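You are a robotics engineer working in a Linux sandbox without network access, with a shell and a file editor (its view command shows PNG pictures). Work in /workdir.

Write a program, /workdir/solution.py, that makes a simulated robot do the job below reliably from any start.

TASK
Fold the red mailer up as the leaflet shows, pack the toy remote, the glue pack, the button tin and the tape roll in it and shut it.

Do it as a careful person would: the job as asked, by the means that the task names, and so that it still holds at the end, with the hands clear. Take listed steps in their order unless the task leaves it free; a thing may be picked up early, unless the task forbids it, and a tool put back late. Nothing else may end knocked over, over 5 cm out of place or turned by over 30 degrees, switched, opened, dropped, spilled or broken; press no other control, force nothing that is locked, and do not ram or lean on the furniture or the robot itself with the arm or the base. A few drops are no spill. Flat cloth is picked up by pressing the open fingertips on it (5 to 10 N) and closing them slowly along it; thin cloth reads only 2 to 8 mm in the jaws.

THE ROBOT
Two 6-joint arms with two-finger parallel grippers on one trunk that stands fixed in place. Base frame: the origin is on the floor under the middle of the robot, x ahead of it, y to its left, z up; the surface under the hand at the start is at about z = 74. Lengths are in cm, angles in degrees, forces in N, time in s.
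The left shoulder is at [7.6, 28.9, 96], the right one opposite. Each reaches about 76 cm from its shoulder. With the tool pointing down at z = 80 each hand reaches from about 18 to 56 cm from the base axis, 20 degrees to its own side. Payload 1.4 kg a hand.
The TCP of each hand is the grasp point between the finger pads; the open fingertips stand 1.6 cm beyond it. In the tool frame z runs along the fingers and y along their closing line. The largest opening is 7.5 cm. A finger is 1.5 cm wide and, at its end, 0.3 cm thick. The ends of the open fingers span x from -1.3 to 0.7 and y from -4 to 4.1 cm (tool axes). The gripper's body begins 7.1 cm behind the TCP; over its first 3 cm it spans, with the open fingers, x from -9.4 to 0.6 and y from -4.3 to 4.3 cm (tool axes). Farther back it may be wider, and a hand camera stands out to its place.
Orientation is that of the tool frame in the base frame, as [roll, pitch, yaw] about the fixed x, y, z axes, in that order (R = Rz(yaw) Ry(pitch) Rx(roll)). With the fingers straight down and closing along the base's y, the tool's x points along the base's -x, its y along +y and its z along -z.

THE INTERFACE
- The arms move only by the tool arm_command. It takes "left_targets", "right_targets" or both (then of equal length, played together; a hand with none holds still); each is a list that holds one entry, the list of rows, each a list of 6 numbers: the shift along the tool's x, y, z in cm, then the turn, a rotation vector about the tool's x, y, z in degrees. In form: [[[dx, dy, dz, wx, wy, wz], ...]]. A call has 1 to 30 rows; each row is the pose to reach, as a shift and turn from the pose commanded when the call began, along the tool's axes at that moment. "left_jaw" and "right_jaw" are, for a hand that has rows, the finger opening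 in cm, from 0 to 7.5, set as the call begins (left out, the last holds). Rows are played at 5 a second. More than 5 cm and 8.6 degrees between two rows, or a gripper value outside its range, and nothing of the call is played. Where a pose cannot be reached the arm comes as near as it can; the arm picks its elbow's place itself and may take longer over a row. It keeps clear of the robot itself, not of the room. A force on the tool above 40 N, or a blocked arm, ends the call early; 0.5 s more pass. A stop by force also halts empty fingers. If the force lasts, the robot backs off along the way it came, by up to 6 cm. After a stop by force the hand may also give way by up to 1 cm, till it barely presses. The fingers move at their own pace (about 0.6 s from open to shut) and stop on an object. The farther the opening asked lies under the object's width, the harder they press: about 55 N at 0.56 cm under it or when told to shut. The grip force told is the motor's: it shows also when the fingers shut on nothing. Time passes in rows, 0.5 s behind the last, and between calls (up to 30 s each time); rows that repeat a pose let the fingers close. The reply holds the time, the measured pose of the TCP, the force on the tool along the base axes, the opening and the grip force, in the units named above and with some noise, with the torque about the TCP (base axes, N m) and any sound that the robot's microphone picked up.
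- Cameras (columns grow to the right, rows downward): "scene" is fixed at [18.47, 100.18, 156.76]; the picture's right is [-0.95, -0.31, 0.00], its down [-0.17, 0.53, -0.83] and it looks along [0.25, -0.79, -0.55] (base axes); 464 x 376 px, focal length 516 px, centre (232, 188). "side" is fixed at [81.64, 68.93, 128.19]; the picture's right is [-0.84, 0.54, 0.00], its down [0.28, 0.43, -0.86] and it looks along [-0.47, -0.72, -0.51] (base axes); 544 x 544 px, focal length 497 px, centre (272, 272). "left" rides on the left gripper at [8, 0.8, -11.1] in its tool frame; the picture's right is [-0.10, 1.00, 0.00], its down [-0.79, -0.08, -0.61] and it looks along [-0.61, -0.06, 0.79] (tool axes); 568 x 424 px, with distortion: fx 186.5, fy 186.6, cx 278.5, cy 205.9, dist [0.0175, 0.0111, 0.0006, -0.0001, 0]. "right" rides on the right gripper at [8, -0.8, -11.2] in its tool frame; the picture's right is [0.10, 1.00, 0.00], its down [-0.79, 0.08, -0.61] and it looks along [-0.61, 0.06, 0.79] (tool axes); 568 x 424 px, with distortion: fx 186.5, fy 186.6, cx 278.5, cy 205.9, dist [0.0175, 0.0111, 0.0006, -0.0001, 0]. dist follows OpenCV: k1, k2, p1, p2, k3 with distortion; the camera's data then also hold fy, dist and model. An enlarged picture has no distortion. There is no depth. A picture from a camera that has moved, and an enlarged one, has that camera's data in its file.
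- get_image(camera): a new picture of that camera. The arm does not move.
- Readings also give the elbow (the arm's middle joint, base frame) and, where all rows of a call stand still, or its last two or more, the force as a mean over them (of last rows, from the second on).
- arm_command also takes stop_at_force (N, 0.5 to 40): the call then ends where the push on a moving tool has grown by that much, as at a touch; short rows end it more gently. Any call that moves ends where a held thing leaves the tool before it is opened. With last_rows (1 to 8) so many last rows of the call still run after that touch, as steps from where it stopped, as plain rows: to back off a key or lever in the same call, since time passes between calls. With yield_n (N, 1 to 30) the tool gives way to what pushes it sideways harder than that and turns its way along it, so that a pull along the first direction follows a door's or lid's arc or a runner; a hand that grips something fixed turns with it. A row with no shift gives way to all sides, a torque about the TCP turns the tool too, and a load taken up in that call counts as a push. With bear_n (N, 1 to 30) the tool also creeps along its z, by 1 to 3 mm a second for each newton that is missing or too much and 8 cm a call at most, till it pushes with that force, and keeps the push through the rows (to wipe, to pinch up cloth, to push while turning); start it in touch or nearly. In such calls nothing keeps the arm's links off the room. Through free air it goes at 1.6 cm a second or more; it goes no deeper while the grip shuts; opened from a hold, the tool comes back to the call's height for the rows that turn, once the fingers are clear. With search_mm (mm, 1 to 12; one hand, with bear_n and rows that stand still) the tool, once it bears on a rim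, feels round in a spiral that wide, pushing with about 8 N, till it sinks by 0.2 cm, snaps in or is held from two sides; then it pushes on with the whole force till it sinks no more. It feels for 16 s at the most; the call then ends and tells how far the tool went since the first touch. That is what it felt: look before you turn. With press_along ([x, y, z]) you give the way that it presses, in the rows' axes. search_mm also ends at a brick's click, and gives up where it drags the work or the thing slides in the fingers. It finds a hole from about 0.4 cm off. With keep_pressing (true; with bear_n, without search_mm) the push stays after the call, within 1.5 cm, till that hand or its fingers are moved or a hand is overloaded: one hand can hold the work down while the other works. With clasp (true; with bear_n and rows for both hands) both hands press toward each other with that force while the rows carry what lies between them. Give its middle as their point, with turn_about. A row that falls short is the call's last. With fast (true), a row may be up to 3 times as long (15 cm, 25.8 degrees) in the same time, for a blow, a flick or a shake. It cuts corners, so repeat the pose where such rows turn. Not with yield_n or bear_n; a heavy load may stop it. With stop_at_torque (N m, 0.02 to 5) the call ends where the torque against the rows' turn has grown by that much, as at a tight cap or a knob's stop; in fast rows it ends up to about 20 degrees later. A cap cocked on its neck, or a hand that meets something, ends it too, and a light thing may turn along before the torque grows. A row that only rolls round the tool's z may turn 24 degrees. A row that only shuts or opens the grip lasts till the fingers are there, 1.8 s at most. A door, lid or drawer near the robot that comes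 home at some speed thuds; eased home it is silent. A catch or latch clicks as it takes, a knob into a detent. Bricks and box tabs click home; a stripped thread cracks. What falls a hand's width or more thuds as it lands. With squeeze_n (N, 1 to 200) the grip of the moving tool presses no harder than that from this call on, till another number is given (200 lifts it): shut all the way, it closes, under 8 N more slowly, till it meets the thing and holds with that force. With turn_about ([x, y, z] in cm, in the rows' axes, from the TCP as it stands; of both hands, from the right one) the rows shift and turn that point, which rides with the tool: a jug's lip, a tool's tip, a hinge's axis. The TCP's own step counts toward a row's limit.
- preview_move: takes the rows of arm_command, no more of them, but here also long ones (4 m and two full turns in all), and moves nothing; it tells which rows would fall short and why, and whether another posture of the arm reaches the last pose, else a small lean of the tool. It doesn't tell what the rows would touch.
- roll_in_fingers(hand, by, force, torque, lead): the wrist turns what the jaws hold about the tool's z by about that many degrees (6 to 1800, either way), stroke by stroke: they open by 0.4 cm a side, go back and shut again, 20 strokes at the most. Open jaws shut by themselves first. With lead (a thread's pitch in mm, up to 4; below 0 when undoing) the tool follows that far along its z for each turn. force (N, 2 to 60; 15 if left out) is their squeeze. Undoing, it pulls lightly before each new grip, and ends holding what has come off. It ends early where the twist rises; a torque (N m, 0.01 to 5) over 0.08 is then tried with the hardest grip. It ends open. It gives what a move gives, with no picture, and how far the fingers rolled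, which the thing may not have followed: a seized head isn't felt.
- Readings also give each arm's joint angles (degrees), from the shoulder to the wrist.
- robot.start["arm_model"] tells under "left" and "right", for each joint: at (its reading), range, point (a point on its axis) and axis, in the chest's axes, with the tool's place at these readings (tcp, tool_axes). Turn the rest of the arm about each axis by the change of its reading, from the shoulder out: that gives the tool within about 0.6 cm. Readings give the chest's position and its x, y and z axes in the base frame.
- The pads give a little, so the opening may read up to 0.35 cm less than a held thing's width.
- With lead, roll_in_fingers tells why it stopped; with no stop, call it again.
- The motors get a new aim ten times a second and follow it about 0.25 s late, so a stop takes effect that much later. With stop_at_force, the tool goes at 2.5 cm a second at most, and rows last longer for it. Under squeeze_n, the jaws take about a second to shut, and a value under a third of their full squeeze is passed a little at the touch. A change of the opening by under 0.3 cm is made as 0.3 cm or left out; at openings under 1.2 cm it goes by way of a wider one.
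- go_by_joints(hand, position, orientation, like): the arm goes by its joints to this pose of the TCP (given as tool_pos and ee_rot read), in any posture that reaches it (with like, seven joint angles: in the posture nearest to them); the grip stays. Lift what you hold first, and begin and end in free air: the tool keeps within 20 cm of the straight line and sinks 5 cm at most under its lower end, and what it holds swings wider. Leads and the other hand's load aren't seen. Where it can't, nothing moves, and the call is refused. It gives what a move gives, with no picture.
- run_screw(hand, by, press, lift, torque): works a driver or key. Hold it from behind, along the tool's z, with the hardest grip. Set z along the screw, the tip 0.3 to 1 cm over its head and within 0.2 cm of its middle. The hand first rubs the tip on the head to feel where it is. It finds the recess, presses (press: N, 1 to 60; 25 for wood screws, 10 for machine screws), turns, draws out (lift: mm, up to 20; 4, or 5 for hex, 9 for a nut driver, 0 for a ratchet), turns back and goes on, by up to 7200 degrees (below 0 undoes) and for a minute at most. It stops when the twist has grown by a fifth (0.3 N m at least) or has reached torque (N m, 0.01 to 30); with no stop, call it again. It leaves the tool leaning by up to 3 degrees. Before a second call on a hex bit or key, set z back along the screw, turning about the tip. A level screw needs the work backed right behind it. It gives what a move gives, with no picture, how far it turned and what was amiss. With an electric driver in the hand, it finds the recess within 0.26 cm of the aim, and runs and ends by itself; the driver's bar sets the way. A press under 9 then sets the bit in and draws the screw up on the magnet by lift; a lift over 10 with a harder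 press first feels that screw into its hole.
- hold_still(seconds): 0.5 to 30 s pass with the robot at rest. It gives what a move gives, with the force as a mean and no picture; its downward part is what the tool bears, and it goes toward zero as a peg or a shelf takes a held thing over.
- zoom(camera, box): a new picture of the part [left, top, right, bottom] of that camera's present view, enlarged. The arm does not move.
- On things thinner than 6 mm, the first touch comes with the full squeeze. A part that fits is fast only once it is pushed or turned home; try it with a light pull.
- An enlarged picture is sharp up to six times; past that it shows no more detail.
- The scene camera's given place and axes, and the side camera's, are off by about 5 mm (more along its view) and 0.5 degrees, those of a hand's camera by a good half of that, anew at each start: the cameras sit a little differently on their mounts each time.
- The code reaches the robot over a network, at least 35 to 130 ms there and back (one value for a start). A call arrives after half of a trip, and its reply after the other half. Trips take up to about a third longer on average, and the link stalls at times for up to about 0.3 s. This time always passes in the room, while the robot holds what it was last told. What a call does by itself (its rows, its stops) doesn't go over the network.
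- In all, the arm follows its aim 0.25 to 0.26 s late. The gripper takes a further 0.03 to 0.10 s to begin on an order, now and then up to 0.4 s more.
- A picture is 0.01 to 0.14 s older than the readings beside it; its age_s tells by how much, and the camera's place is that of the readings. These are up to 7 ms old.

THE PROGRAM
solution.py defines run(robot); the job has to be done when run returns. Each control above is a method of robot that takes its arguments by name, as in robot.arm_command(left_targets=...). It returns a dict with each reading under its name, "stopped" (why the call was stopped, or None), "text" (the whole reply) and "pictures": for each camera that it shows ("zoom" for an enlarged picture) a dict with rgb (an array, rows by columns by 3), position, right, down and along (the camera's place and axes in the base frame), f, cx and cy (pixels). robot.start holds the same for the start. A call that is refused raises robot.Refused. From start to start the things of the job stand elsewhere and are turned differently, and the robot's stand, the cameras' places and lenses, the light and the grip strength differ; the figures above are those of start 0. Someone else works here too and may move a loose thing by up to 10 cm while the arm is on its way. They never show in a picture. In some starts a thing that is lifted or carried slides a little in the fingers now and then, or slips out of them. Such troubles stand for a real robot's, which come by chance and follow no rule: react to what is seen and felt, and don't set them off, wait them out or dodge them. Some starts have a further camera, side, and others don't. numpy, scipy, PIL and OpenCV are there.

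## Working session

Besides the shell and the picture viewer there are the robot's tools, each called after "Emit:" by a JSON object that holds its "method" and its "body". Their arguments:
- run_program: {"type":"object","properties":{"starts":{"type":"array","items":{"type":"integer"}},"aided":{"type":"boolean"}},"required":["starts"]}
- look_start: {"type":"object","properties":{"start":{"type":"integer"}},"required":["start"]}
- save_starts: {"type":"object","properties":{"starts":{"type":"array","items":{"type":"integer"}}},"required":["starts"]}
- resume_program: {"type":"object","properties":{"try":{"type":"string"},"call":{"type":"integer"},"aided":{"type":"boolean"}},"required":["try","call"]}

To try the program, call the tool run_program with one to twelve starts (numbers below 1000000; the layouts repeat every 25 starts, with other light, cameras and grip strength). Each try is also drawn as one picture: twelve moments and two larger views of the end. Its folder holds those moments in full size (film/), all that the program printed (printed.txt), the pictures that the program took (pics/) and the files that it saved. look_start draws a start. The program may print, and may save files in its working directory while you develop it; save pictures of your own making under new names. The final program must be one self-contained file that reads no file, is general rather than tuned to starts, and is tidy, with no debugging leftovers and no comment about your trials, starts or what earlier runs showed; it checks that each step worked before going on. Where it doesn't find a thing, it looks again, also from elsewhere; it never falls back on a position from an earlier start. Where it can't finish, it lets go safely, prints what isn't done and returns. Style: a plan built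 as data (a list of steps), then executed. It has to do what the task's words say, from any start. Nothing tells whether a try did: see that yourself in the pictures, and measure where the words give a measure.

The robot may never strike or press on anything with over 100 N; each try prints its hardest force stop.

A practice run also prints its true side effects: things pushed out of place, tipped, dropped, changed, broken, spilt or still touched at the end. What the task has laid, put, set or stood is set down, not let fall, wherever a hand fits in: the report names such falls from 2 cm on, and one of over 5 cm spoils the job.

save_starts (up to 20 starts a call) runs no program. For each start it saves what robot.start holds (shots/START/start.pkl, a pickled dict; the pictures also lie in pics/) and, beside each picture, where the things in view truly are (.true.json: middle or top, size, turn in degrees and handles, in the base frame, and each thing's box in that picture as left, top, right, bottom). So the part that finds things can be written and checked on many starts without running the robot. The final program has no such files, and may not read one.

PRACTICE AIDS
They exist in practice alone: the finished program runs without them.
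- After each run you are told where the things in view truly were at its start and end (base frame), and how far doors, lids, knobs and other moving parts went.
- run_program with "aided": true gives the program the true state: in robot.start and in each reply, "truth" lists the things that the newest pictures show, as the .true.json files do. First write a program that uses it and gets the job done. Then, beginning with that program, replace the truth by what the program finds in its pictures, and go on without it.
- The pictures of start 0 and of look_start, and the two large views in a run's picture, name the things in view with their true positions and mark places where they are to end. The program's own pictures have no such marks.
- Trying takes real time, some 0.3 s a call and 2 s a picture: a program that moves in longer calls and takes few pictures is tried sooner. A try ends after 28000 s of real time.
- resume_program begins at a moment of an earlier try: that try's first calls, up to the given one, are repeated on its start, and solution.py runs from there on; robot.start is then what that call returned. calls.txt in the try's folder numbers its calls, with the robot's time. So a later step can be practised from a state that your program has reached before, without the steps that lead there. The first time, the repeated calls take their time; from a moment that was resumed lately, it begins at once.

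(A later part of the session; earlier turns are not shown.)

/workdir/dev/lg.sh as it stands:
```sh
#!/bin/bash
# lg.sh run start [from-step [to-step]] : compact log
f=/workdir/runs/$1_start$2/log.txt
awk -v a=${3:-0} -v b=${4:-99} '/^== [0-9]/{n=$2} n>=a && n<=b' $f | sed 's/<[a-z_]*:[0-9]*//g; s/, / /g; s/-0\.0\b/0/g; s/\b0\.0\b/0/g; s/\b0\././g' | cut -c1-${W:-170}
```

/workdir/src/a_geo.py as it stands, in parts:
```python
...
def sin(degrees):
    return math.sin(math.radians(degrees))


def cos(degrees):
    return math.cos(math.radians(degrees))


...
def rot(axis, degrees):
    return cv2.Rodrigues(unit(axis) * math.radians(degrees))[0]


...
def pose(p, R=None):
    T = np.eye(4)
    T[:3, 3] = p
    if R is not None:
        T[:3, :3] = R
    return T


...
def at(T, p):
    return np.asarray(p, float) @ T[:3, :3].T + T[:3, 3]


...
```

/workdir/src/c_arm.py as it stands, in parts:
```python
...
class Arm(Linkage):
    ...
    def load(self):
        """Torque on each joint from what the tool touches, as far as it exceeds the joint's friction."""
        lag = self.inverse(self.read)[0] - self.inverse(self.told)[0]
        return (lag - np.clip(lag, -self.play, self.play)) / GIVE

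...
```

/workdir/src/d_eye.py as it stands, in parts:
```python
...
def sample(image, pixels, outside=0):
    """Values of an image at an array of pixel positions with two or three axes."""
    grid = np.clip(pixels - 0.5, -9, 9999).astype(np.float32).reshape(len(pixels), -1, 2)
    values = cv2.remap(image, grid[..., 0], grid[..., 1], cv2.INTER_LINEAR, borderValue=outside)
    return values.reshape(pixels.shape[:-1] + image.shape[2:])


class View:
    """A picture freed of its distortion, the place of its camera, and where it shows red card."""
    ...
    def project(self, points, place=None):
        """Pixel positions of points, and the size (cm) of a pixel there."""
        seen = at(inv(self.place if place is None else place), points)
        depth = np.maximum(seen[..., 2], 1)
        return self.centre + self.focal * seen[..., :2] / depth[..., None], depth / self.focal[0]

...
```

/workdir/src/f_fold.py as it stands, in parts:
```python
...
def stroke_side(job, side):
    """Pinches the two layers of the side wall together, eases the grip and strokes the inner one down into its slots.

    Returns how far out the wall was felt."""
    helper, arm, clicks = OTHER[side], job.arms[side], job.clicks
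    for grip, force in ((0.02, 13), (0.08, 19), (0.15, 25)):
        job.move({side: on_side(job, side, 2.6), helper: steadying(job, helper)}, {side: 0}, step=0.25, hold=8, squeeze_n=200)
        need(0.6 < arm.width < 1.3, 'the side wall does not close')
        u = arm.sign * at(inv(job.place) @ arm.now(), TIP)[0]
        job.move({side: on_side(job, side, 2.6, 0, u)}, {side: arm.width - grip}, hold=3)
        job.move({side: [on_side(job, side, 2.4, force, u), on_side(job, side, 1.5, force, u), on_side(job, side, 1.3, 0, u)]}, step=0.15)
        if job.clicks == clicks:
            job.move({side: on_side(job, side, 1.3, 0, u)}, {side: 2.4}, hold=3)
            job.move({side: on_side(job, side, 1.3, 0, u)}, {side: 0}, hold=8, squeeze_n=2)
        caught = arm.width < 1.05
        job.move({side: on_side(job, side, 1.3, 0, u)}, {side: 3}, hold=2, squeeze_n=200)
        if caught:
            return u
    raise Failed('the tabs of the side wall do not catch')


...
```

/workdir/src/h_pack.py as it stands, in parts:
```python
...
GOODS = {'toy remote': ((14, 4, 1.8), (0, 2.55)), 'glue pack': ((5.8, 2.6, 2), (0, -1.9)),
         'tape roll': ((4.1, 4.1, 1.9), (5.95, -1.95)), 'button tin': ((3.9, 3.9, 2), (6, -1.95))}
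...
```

Emit:
{"method": "resume_program", "body": {"try": "082_start7", "call": 257, "aided": true}}

```text
start 7: the program ran to its end; ended at 435 s after 80 calls; force stops 0; side effects: none; picture: runs/092_start7/film.png
truly, at the start (base frame, cm): red mailer middle [47.3, -1.6, 74.1], turned -81.0 degrees; toy remote middle [59.5, 33.4, 75.7], turned 171.0 degrees; red mailer inside top [47.7, -1.5, 74.3], turned -81.0 degrees; glue pack middle [56.5, -43.6, 75.8], turned 65.0 degrees; button tin middle [67.0, -46.8, 75.8], turned 73.0 degrees; tape roll middle [72.2, 30.9, 75.7], turned -101.0 degrees; red mailer right front ear middle [41.3, -15.6, 74.1], turned to -0.0 degrees (shut 90.0, open 0.0); red mailer right outer wall middle [49.5, -15.1, 74.1], turned to -0.0 degrees (shut 90.0, open 0.0); red mailer right wall top middle [50.0, -18.3, 74.1], turned to 0.0 degrees (shut 90.0, open 0.0); red mailer front wall middle [39.1, -2.9, 74.1], turned to -0.0 degrees (shut 90.0, open 0.0); red mailer right inner wall middle [50.5, -21.5, 74.1], turned to 0.0 degrees (shut 90.0, open 0.0); red mailer right back ear middle [57.4, -13.0, 74.1], turned to 0.0 degrees (shut 90.0, open 0.0); red mailer back wall middle [55.5, -0.3, 74.1], turned to -0.0 degrees (shut 90.0, open 0.0); red mailer left front ear middle [37.2, 9.8, 74.1], turned to -0.0 degrees (shut 90.0, open 0.0); red mailer right lid wing middle [65.5, -10.6, 74.1], turned to 0.0 degrees (shut 90.0, open 0.0); red mailer left outer wall middle [45.1, 12.0, 74.1], turned to -0.0 degrees (shut 90.0, open 0.0)
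truly, at the end (base frame, cm): red mailer middle [40.4, 1.0, 74.1], turned -88.0 degrees; toy remote middle [59.5, 33.4, 75.7], turned 171.0 degrees; red mailer inside top [40.8, 1.0, 74.3], turned -88.0 degrees; glue pack middle [56.5, -43.6, 75.8], turned 65.0 degrees; button tin middle [67.0, -46.8, 75.8], turned 73.0 degrees; tape roll middle [72.2, 30.9, 75.7], turned -101.0 degrees; red mailer left lid wing middle [45.5, 13.0, 85.3], turned to 0.4 degrees (shut 90.0, open 0.0); red mailer right lid wing middle [46.3, -10.6, 85.3], turned to 0.6 degrees (shut 90.0, open 0.0); red mailer left wall top middle [40.0, 11.5, 80.0], turned to 80.1 degrees (shut 90.0, open 0.0); red mailer right wall top middle [40.8, -9.5, 80.0], turned to 84.0 degrees (shut 90.0, open 0.0); red mailer left outer wall middle [40.0, 11.9, 77.1], turned to 89.6 degrees (shut 90.0, open 0.0); red mailer right outer wall middle [40.8, -9.8, 77.1], turned to 89.5 degrees (shut 90.0, open 0.0); red mailer left front ear middle [37.0, 11.4, 76.9], turned to 89.5 degrees (shut 90.0, open 0.0); red mailer right front ear middle [37.7, -9.6, 76.9], turned to 89.5 degrees (shut 90.0, open 0.0); red mailer left inner wall middle [40.1, 11.2, 77.2], turned to 99.1 degrees (shut 90.0, open 0.0); red mailer right inner wall middle [40.7, -9.1, 77.2], turned to 95.2 degrees (shut 90.0, open 0.0)
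truly, parts that move: red mailer right front ear turns from 90 (shut) to 0 (open) degrees: -0 at the start, -0 to 90.5 on the way, 89.5 at the end; red mailer right outer wall turns from 90 (shut) to 0 (open) degrees: -0 at the start, -0 to 90.5 on the way, 89.5 at the end; red mailer right wall top turns from 90 (shut) to 0 (open) degrees: 0 at the start, 0 to 95.7 on the way, 84 at the end; red mailer front wall turns from 90 (shut) to 0 (open) degrees: -0 at the start, -0 to 89.5 on the way, 89.4 at the end; red mailer right inner wall turns from 90 (shut) to 0 (open) degrees: 0 at the start, 0 to 110.9 on the way, 95.2 at the end; red mailer right back ear turns from 90 (shut) to 0 (open) degrees: 0 at the start, 0 to 90.9 on the way, 89.5 at the end; red mailer back wall turns from 90 (shut) to 0 (open) degrees: -0 at the start, -0 to 89.3 on the way, 89.3 at the end; red mailer left front ear turns from 90 (shut) to 0 (open) degrees: -0 at the start, -0 to 90.1 on the way, 89.5 at the end
done 17 t 434
```

```bash
cd /workdir && W=220 dev/lg.sh 092 7 | grep -v roll_strip
```

```text
== 14 roll the right side wall in call 257 t 323
  [270 stroke_side:6] front=82 back=88 LBE=91 LO=9 RFE=90 RO=90 RT=69 RI=111 d(-.2 -.2 -0) |r e[0 -.2 -.5] w0.85 |l e[.1 0 0] w0.20 F[-.4 -.4 -10.5]
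  [272 stroke_side:9] front=82 back=88 LBE=90 LO=9 RFE=90 RO=90 RT=71 RI=109 d(-.1 -.1 1) |r e[.1 .1 .2] w0.88
  [274 stroke_side:10] front=82 back=88 LBE=90 LO=9 RFE=90 RBE=90 RO=90 RT=72 RI=108 d(-.1 -.1 1) |r e[0 0 1.3] w0.88
  [276 stroke_side:12] front=82 back=88 LBE=90 LO=9 RFE=90 RO=90 RT=74 RI=105 d(-.1 -.1 1) |r e[.1 -.3 -.3] w2.38
  [278 stroke_side:13] front=82 back=88 LBE=90 LO=9 RFE=90 RO=90 RT=76 RI=105 d(-.1 -.1 1) |r e[.1 .1 .1] w0.88
  [280 stroke_side:15] front=82 back=88 LBE=90 LO=9 RFE=89 RO=90 RT=76 RI=103 d(-.1 -.1 1) |r e[0 0 .1] w2.99
  [281 close_side:7]  |r e[0 0 0] w2.99
  [282 close_side:10]  |r e[-.2 .1 .2] w0.00
  !! call 283 close_side:11 heard: click click
  [284 close_side:11] front=82 back=88 LBE=90 LO=9 RT=85 d(-.1 -.1 1) |r e[-.3 .1 .5] w0.00 F[-.4 1.6 -14.8]
  [285 close_side:12]  |r e[-.1 0 -.1] w0.00
  [286 close_side:13]  |r e[-.1 .1 0] w0.00
  <289 locate close_side:16 t=370> (40.4 .5 -89) ag .81 front=88 back=87 LBE=90 LO=9 RI=95 d(0 -.1 0) | err lid+2
== 15 let go of the back wall call 290 t 372
  [292 hold_wall:4] front=88 back=87 LBE=90 LO=9 RI=95 d(0 -.1 0) |r e[-.1 -.2 -.2] w2.99
  [294 hold_wall:5] front=88 back=87 LBE=90 LO=9 RI=95 d(0 -.1 0) |r e[0 0 0] w2.99
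  [296 hold_wall:6] front=88 back=87 LBE=90 LO=9 RI=95 d(0 -.1 0) |r e[0 0 0] w0.27
  [298 hold_wall:8] front=89 back=87 LBE=90 LO=9 RI=95 d(0 -.1 0) |r e[0 .1 .1] w0.27 F[0 -.2 -11.9]
  [300 leave_back:5] front=89 back=87 LBE=90 LO=9 RI=95 d(0 -.1 0) |l e[0 0 -.2] w0.20
  [301 leave_back:6]  |l e[-.2 0 -.2] w3.03
  <304 locate leave_back:7 t=386> (40.4 .6 -89) ag .91 front=89 back=87 LBE=90 LO=9 RI=95 d(.1 0 0) | err back-2 lid+3
== 16 roll the left side wall in call 305 t 387
  [318 stroke_side:6] front=89 back=87 LFE=90 LO=90 LT=74 LI=106 RI=95 d(0 .1 -1) |l e[0 -.3 -.7] w0.85 |r e[-.2 .1 .1] w0.27 F[-.1 -.4 -12.7]
  [320 stroke_side:9] front=89 back=87 LFE=90 LO=90 LT=79 LI=101 RI=95 d(0 .1 -1) |l e[0 .1 .2] w0.88
  !! call 321 stroke_side:10 heard: click click
  [322 stroke_side:10] front=89 back=87 LFE=90 LBE=90 LO=90 LT=80 LI=100 RI=95 d(0 .1 -1) |l e[0 0 1.5] w0.88
  [324 stroke_side:15] front=89 back=87 LFE=90 LO=90 LT=80 LI=99 RI=95 d(0 .1 -1) |l e[-.1 -.3 -.4] w2.99
  [325 close_side:7]  |l e[0 .1 0] w2.99
  [326 close_side:13]  |l e[-.1 0 -.1] w2.99
  <329 locate close_side:16 t=425> (40.5 .5 -89) ag .90 front=89 back=89 RI=95 d(-.1 0 -1) | err lid+2
== 17 let go of the tray call 330 t 426
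  [332 release_wall:3] front=89 back=89 RI=95 d(-.1 0 0) |r e[-.1 .1 .1] w0.27
  [333 release_wall:4]  |r e[.1 -.1 -.1] w2.96
  <336 locate finish_tray:4 t=433> (40.5 .6 -89) ag .93 RI=95 d(0 0 -0) | err tuck+3
== end call 337
```

```bash
cd /workdir && sed -i 's/for grip, force in ((0.02, 13), (0.08, 19), (0.15, 25)):/for grip, force in ((-0.03, 16), (0.03, 22), (0.1, 26)):/' src/f_fold.py && ls runs/082_start{0,3,8}/[gh]*.pkl && cat dev/t6.py dev/base.py && cat > /tmp/show.py <<'EOF'
import pickle, sys, numpy as np
from PIL import Image
out=[]
for f in sys.argv[2:]:
    d=pickle.load(open(f,'rb'))
    for cam,pic,place in d['views']:
        im=Image.fromarray(pic['rgb']).convert('RGB'); c=Image.new('RGB',(568,424)); c.paste(im,(0,0)); out.append(c)
cols=3; rows=(len(out)+cols-1)//cols
M=Image.new('RGB',(568*cols,424*rows))
for i,im in enumerate(out): M.paste(im,(568*(i%cols),424*(i//cols)))
M.save(sys.argv[1])
EOF
python3 /tmp/show.py /tmp/a.png $(ls runs/082_start0/g*.pkl | head -1) $(ls runs/082_start0/h*.pkl | head -4)
```

```text
runs/082_start0/g398.pkl
runs/082_start0/g470.pkl
runs/082_start0/h402.pkl
runs/082_start0/h411.pkl
runs/082_start0/h424.pkl
runs/082_start0/h432.pkl
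runs/082_start0/h445.pkl
runs/082_start0/h453.pkl
runs/082_start0/h474.pkl
runs/082_start0/h482.pkl
runs/082_start3/g383.pkl
runs/082_start3/g455.pkl
runs/082_start3/h387.pkl
runs/082_start3/h396.pkl
runs/082_start3/h409.pkl
runs/082_start3/h417.pkl
runs/082_start3/h430.pkl
runs/082_start3/h438.pkl
runs/082_start3/h459.pkl
runs/082_start3/h467.pkl
runs/082_start8/g383.pkl
runs/082_start8/g454.pkl
runs/082_start8/h387.pkl
runs/082_start8/h395.pkl
runs/082_start8/h408.pkl
runs/082_start8/h416.pkl
runs/082_start8/h429.pkl
runs/082_start8/h437.pkl
runs/082_start8/h458.pkl
runs/082_start8/h466.pkl
exec(open('/workdir/dev/base.py').read()); import time
for f in sys.argv[1:]:
    d = pickle.load(open(f, 'rb')); V = [View(*v) for v in d['views']][-3:]; place, ang, loose, unk = d['before']; t = time.time()
    for rough in (0.5, 4):
        P, A, ag = fit_mailer(V, place, ang, loose, unk, rough)
        if ag > 0.6: break
    D = inv(P) @ d['true'][0]
    print(f[-22:], 'rough', rough, 'ag %.2f' % ag, 'd', D[:2, 3], '%.0f' % heading(D), {k: (round(A.get(k, 0)), round(d['true'][1].get(k, 0))) for k in loose}, '%.1fs' % (time.time() - t))
import sys, pickle, json, glob, os
for _f in sorted(glob.glob('/workdir/src/[a-x]_*.py')): exec(compile(open(_f).read(), _f, 'exec'))
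np.set_printoptions(precision=2, suppress=True, linewidth=200)
def shot(n):
    s = pickle.load(open(f'/workdir/shots/{n}/start.pkl', 'rb')); th = {}
    for f in glob.glob(f'/workdir/shots/{n}/pics/*.true.json'):
        for t in json.load(open(f))['things']: th[t['name']] = t
    s['truth'] = list(th.values()); return s
```

View /tmp/a.png

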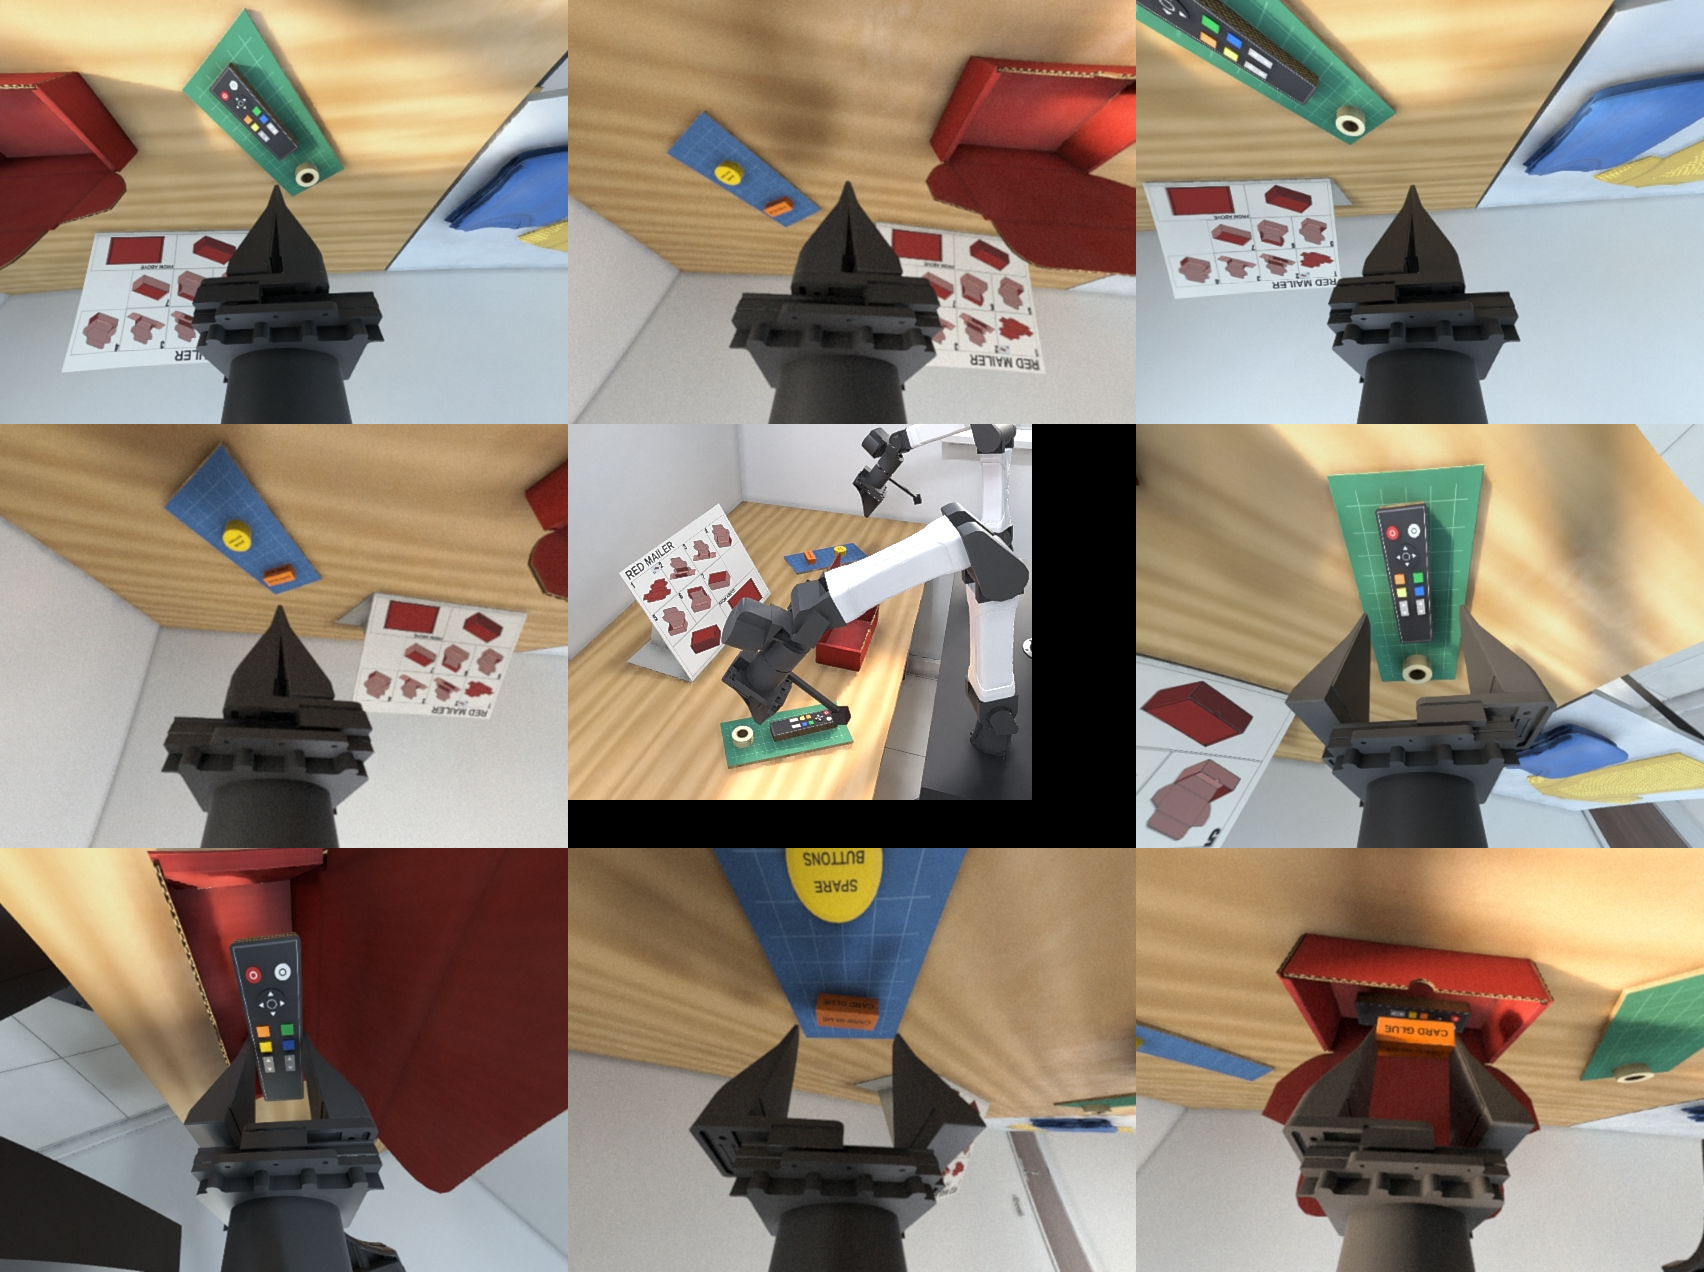

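```bash
cd /workdir && python3 - <<'EOF'
import json,glob
from PIL import Image
import numpy as np
print(json.load(open(glob.glob('shots/0/pics/*scene*.true.json')[0]))['things'][1])
names=['toy remote','glue pack','tape roll','button tin']
M=Image.new('RGB',(25*68,68*12))
for n in range(25):
    for ci,cam in enumerate(('scene','hand','side')):
        for f in glob.glob(f'shots/{n}/pics/*.true.json'):
            c=f.split('_')[-1].split('.')[0]
            if (c if c in('scene','side') else 'hand')!=cam: continue
            im=Image.open(f.replace('.true.json','.png')).convert('RGB')
            for t in json.load(open(f))['things']:
                if t['name'] in names:
                    l,tp,r,b=t['box']; cx,cy=(l+r)/2,(tp+b)/2; h=max(r-l,b-tp)*0.75
                    M.paste(im.crop((int(cx-h),int(cy-h),int(cx+h),int(cy+h))).resize((66,66),Image.BICUBIC),(n*68,(ci*4+names.index(t['name']))*68))
M.save('/tmp/a.png')
EOF
```

```text
{'name': 'toy remote', 'centre': [43.7, 24.8, 75.7], 'size': [14.0, 4.0, 1.8], 'yaw': -135.0, 'tilt': 0, 'foot_top_z': [74.8, 76.6], 'box': [196, 272, 262, 311]}Traceback (most recent call last):
  File "<stdin>", line 15, in <module>
KeyError: 'box'
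```

View /tmp/a.png

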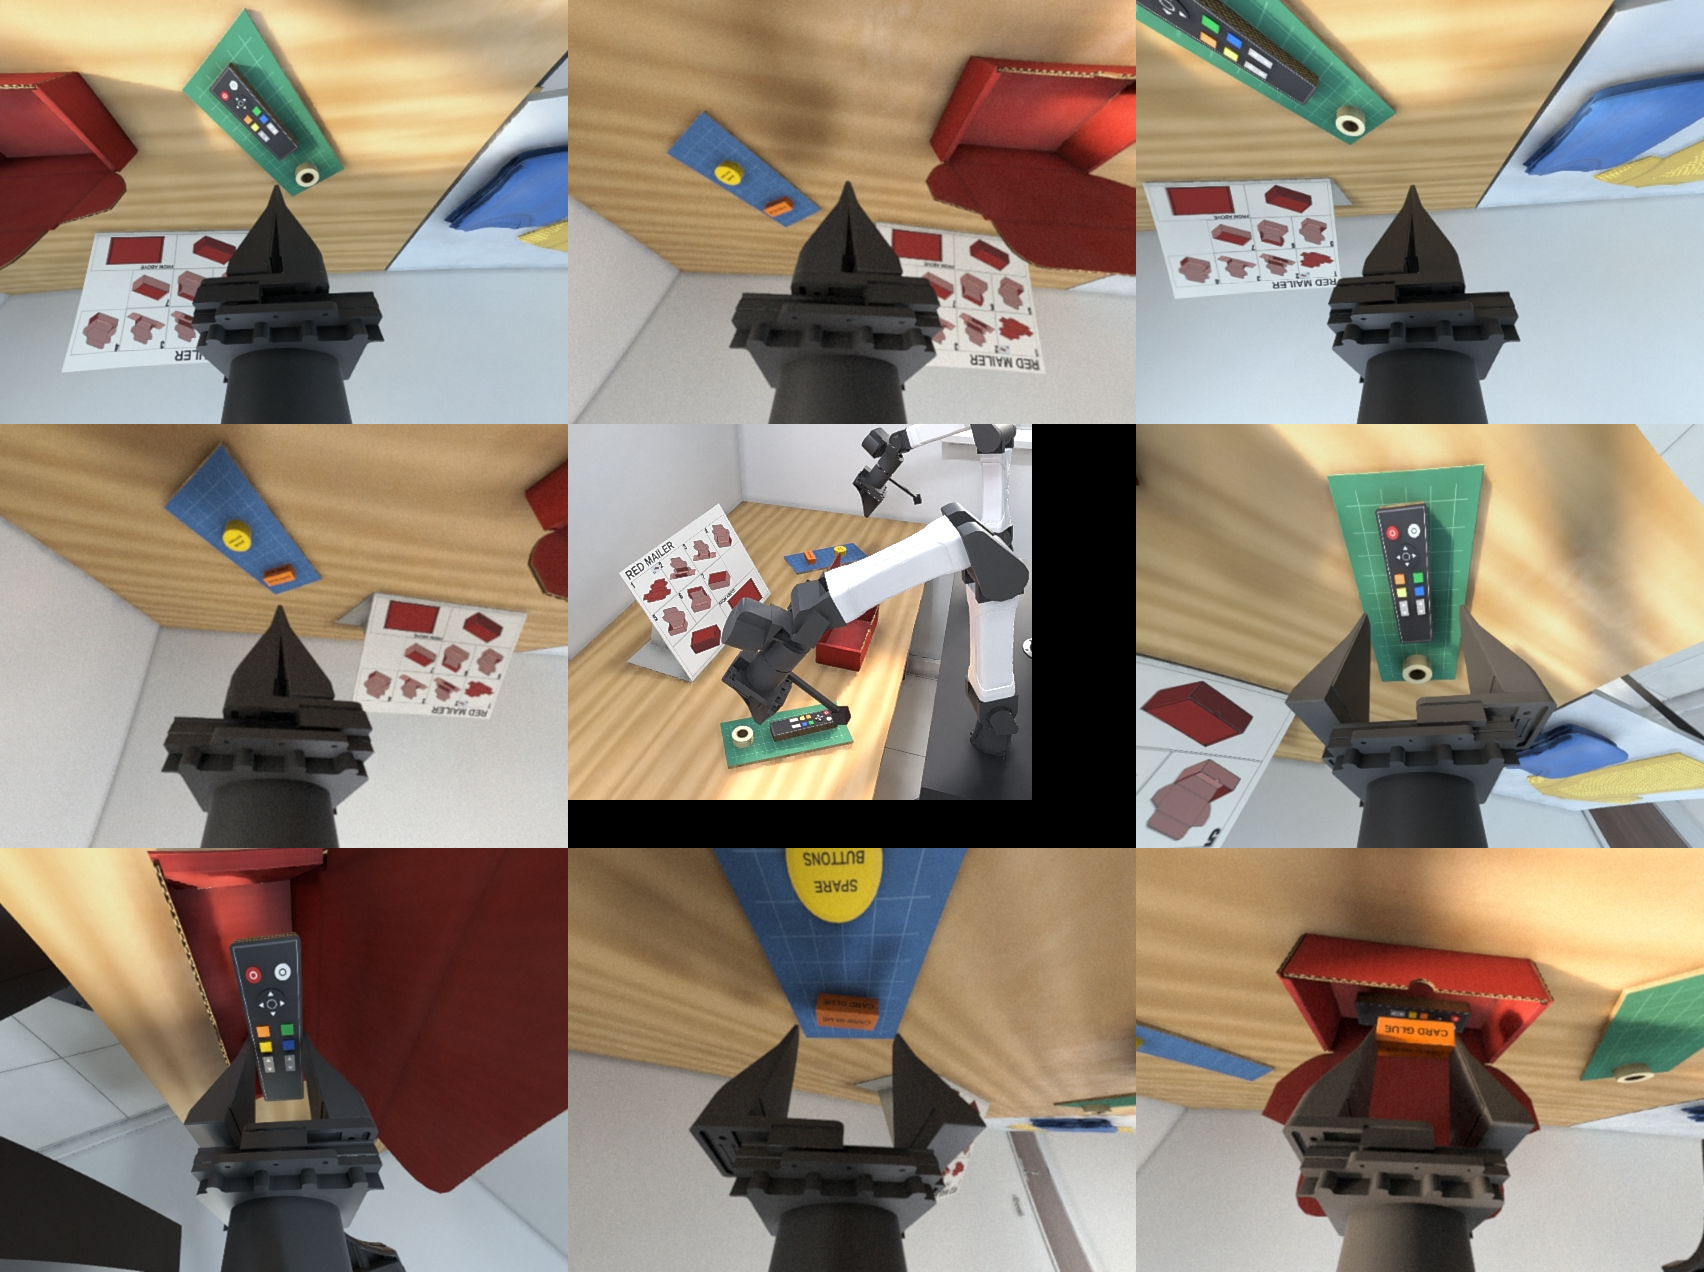

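```bash
cd /workdir && python3 - <<'EOF'
import json,glob
from PIL import Image
import numpy as np
names=['toy remote','glue pack','tape roll','button tin']
M=Image.new('RGB',(25*68,68*8))
for n in range(25):
    for ci,cam in enumerate(('scene','hand')):
        for f in glob.glob(f'shots/{n}/pics/*.true.json'):
            c=f.split('_')[-1].split('.')[0]
            if (c if c in('scene','side') else 'hand')!=cam: continue
            im=Image.open(f.replace('.true.json','.png')).convert('RGB')
            for t in json.load(open(f))['things']:
                if t['name'] in names and 'box' in t:
                    l,tp,r,b=t['box']; cx,cy=(l+r)/2,(tp+b)/2; h=max(r-l,b-tp)*0.75
                    M.paste(im.crop((int(cx-h),int(cy-h),int(cx+h),int(cy+h))).resize((66,66),Image.BICUBIC),(n*68,(ci*4+names.index(t['name']))*68))
M.save('/tmp/b.png')
EOF
```

```text
(no output)
```

View /tmp/b.png

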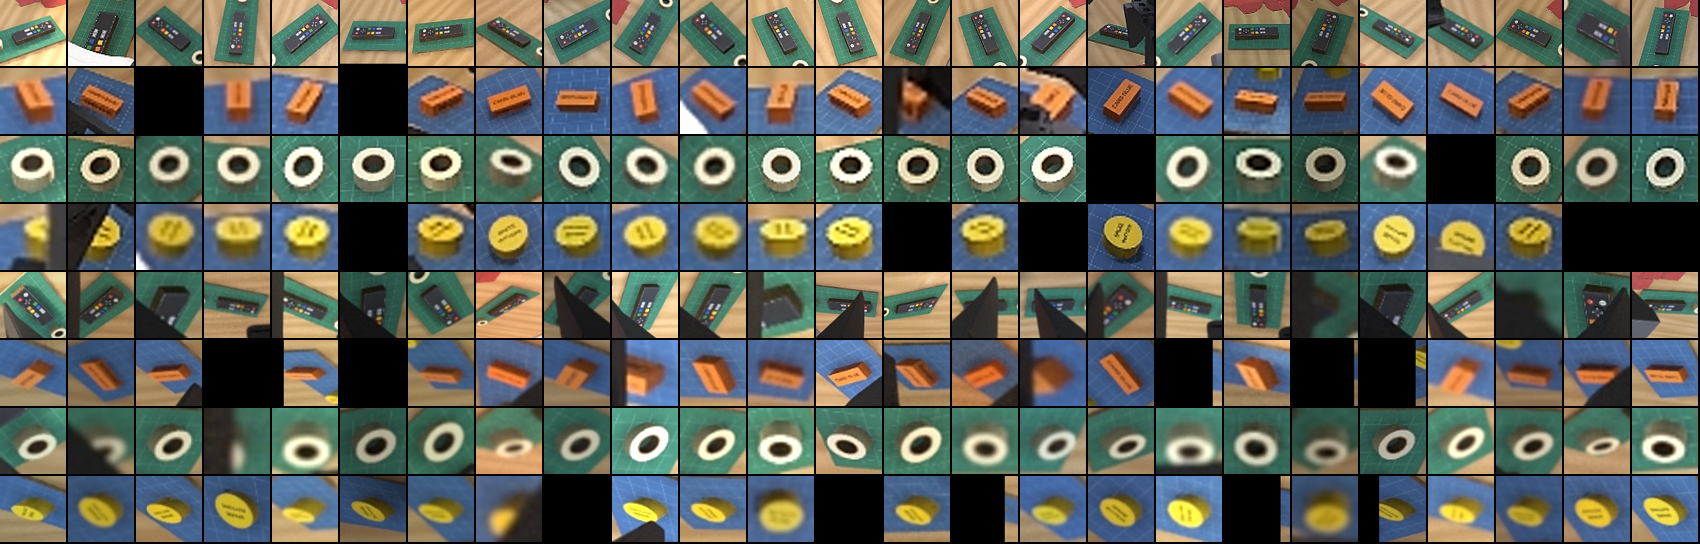

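```bash
cd /workdir && cat > dev/t7.py <<'EOF'
exec(open('/workdir/dev/base.py').read())
import collections
files = collections.defaultdict(list)
for f in sorted(glob.glob('runs/*/v*.pkl')): files[f.split('start')[1].split('/')[0]].append(f)
print({k: len(v) for k, v in files.items()})
def feat(c): c = np.log(c + 6); return np.stack([c[..., 0] - c[..., 1], c[..., 2] - c[..., 1], c.max(-1)], -1)
S = collections.defaultdict(list)
for st, fs in files.items():
    for f in fs[-1:0:-max(1, len(fs) // 6)]:
        try: d = pickle.load(open(f, 'rb'))
        except Exception: continue
        if 'gauge' not in d: continue
        for v in d['views']:
            if v[0] == 'scene': continue
            V = View(*v); F = feat(V.colour)
            woodish = (abs(F[..., 0] - .25) < .2) & (abs(F[..., 1] + .4) < .3) & (F[..., 2] > 4.3)
            W = np.median(F[woodish], 0); S['wood'].append(np.r_[W, int(st)])
            for name, (size, _) in GOODS.items():
                t = d['things'].get(name)
                if not t or abs(t['centre'][2] - 75.75) > .2: continue
                T = d['gauge'] @ pose(t['centre'], rot(Z, t['yaw']))
                if size[0] == size[1]: pts = np.array([(1.5 * cos(a), 1.5 * sin(a), size[2] / 2) for a in range(0, 360, 20)])
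                else: pts = np.array([(i * size[0] * .4, j * size[1] * .38, size[2] / 2) for i in np.linspace(-1, 1, 9) for j in (-1, 1)])
                px, sz = V.project(at(T, pts))
                if sz.max() > .2 or px.min() < 5 or px[:, 0].max() > 560 or px[:, 1].max() > 300 or ((abs(px[:, 0] - 280) < 150) & (px[:, 1] > 185)).any(): continue
                S[name].append(np.r_[np.median(sample(F, px), 0) - W, int(st)])
                ring = pts * (1, 1, 0) + np.sign(pts) * (0, 1, 0) * 1.8 * (size[0] != size[1]) + (size[0] == size[1]) * pts * (1.2, 1.2, 0) - (0, 0, size[2] / 2)
                S['mat ' + ('green' if name in ('toy remote', 'tape roll') else 'blue')].append(np.r_[np.median(sample(F, V.project(at(T, ring))[0]), 0) - W, int(st)])
                if name == 'tape roll': S['hole'].append(np.r_[sample(F, V.project(at(T, [(0, 0, .95)]))[0])[0] - W, int(st)])
            red = V.card > .99
            if red.sum() > 500: S['red'].append(np.r_[np.median(F[red], 0) - W, int(st)])
for k, v in S.items():
    v = np.array(v); print(k, len(v), len(set(v[:, 3])), np.percentile(v[:, :3], [3, 20, 50, 80, 97], axis=0).T.round(2).tolist())
EOF
python3 dev/t7.py
```

```text
{'0': 77, '3': 86, '9': 15, '7': 36, '8': 56}
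wood 68 5 [[0.13, 0.16, 0.17, 0.22, 0.31], [-0.39, -0.34, -0.29, -0.27, -0.24], [4.85, 5.01, 5.17, 5.25, 5.42]]
red 68 5 [[0.6, 0.61, 0.63, 0.73, 0.81], [0.19, 0.23, 0.27, 0.28, 0.29], [-0.84, -0.27, -0.1, -0.02, 0.07]]
toy remote 4 1 [[-0.21, -0.2, -0.18, -0.16, -0.14], [0.32, 0.32, 0.32, 0.33, 0.34], [-0.7, -0.66, -0.6, -0.54, -0.52]]
mat green 12 3 [[-0.76, -0.73, -0.71, -0.66, -0.14], [0.07, 0.12, 0.14, 0.15, 0.2], [-1.94, -0.96, -0.42, -0.38, -0.28]]
tape roll 8 3 [[-0.15, -0.15, -0.13, -0.12, -0.02], [0.14, 0.14, 0.15, 0.15, 0.17], [-1.15, 0.06, 0.17, 0.24, 0.27]]
hole 8 3 [[-0.57, -0.33, -0.0, 0.07, 0.07], [-0.04, -0.02, 0.04, 0.17, 0.18], [-1.46, -1.41, -1.29, -1.21, -1.13]]
button tin 12 5 [[-0.07, -0.07, -0.04, -0.03, 0.0], [-1.14, -1.08, -1.02, -0.78, -0.68], [-0.58, -0.2, 0.12, 0.31, 0.33]]
mat blue 16 5 [[-0.52, -0.51, -0.48, -0.35, -0.09], [0.33, 0.49, 0.59, 0.65, 0.65], [-0.7, -0.53, -0.27, -0.16, -0.09]]
glue pack 4 3 [[0.24, 0.25, 0.27, 0.3, 0.31], [-0.27, -0.23, -0.19, -0.16, -0.15], [0.04, 0.11, 0.19, 0.21, 0.21]]
```

```bash
cd /workdir && cat > dev/t8.py <<'EOF'
exec(open('/workdir/dev/base.py').read())
from PIL import Image, ImageDraw
def feat(c): c = np.log(c + 10); return np.stack([c[..., 0] - c[..., 1], c[..., 2] - c[..., 1], c.max(-1)], -1)
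pts = {k: [] for k in GOODS}; woods = []; reds = []
for n in range(25):
    for f in glob.glob(f'shots/{n}/pics/*.true.json'):
        im = cv2.GaussianBlur(np.array(Image.open(f.replace('.true.json', '.png')).convert('RGB')).astype(np.float32), (0, 0), .7); F = feat(im)
        woodish = (abs(F[..., 0] - .22) < .17) & (abs(F[..., 1] + .4) < .27) & (F[..., 2] > 4.3); W = np.median(F[woodish], 0); woods.append(W)
        for t in json.load(open(f))['things']:
            if t['name'] in GOODS and 'box' in t:
                l, tp, r, b = t['box']
                if min(r - l, b - tp) < 14: continue
                p = (F[max(0, tp - 2):b + 2, max(0, l - 2):r + 2] - W).reshape(-1, 3); pts[t['name']].append(p[np.random.randint(len(p), size=150)])
        if 'scene' not in f and 'side' not in f: p = (F[:200] - W).reshape(-1, 3); reds.append(p[np.random.randint(len(p), size=300)])
print(np.percentile(woods, [0, 10, 50, 90, 100], axis=0))
pts['all'] = reds
M = Image.new('RGB', (340 * 5, 340 * 2), 'white'); D = ImageDraw.Draw(M)
for i, (k, v) in enumerate(pts.items()):
    for row in (0, 1):
        for g in np.arange(-1.5, 1.6, .5):
            D.line([(i * 340 + 170 + g * 130, row * 340), (i * 340 + 170 + g * 130, row * 340 + 340)], fill=(200,) * 3 if g else 0) if abs(g) < 1.3 else 0
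            y = (130 - g * 130) if row == 0 else (340 + 90 - g * 130); 
            if row * 340 < y < row * 340 + 340: D.line([(i * 340, y), (i * 340 + 340, y)], fill=(200,) * 3 if g else 0)
    for p in np.concatenate(v):
        c = np.exp(np.array([p[0] + .2, 0, p[1] - .3])); c = tuple((c / c.max() * min(235, 170 * np.exp(p[2]))).astype(int))
        D.point((i * 340 + 170 + p[0] * 130, 130 - p[1] * 130), fill=c); D.point((i * 340 + 170 + p[0] * 130, 430 - p[2] * 130), fill=c)
    D.text((i * 340 + 5, 5), k, fill=0)
M.save('/tmp/b.png')
EOF
python3 dev/t8.py
```

```text
[[ 0.12 -0.39  4.94]
 [ 0.15 -0.34  5.08]
 [ 0.18 -0.3   5.24]
 [ 0.22 -0.26  5.39]
 [ 0.34 -0.22  5.51]]
```

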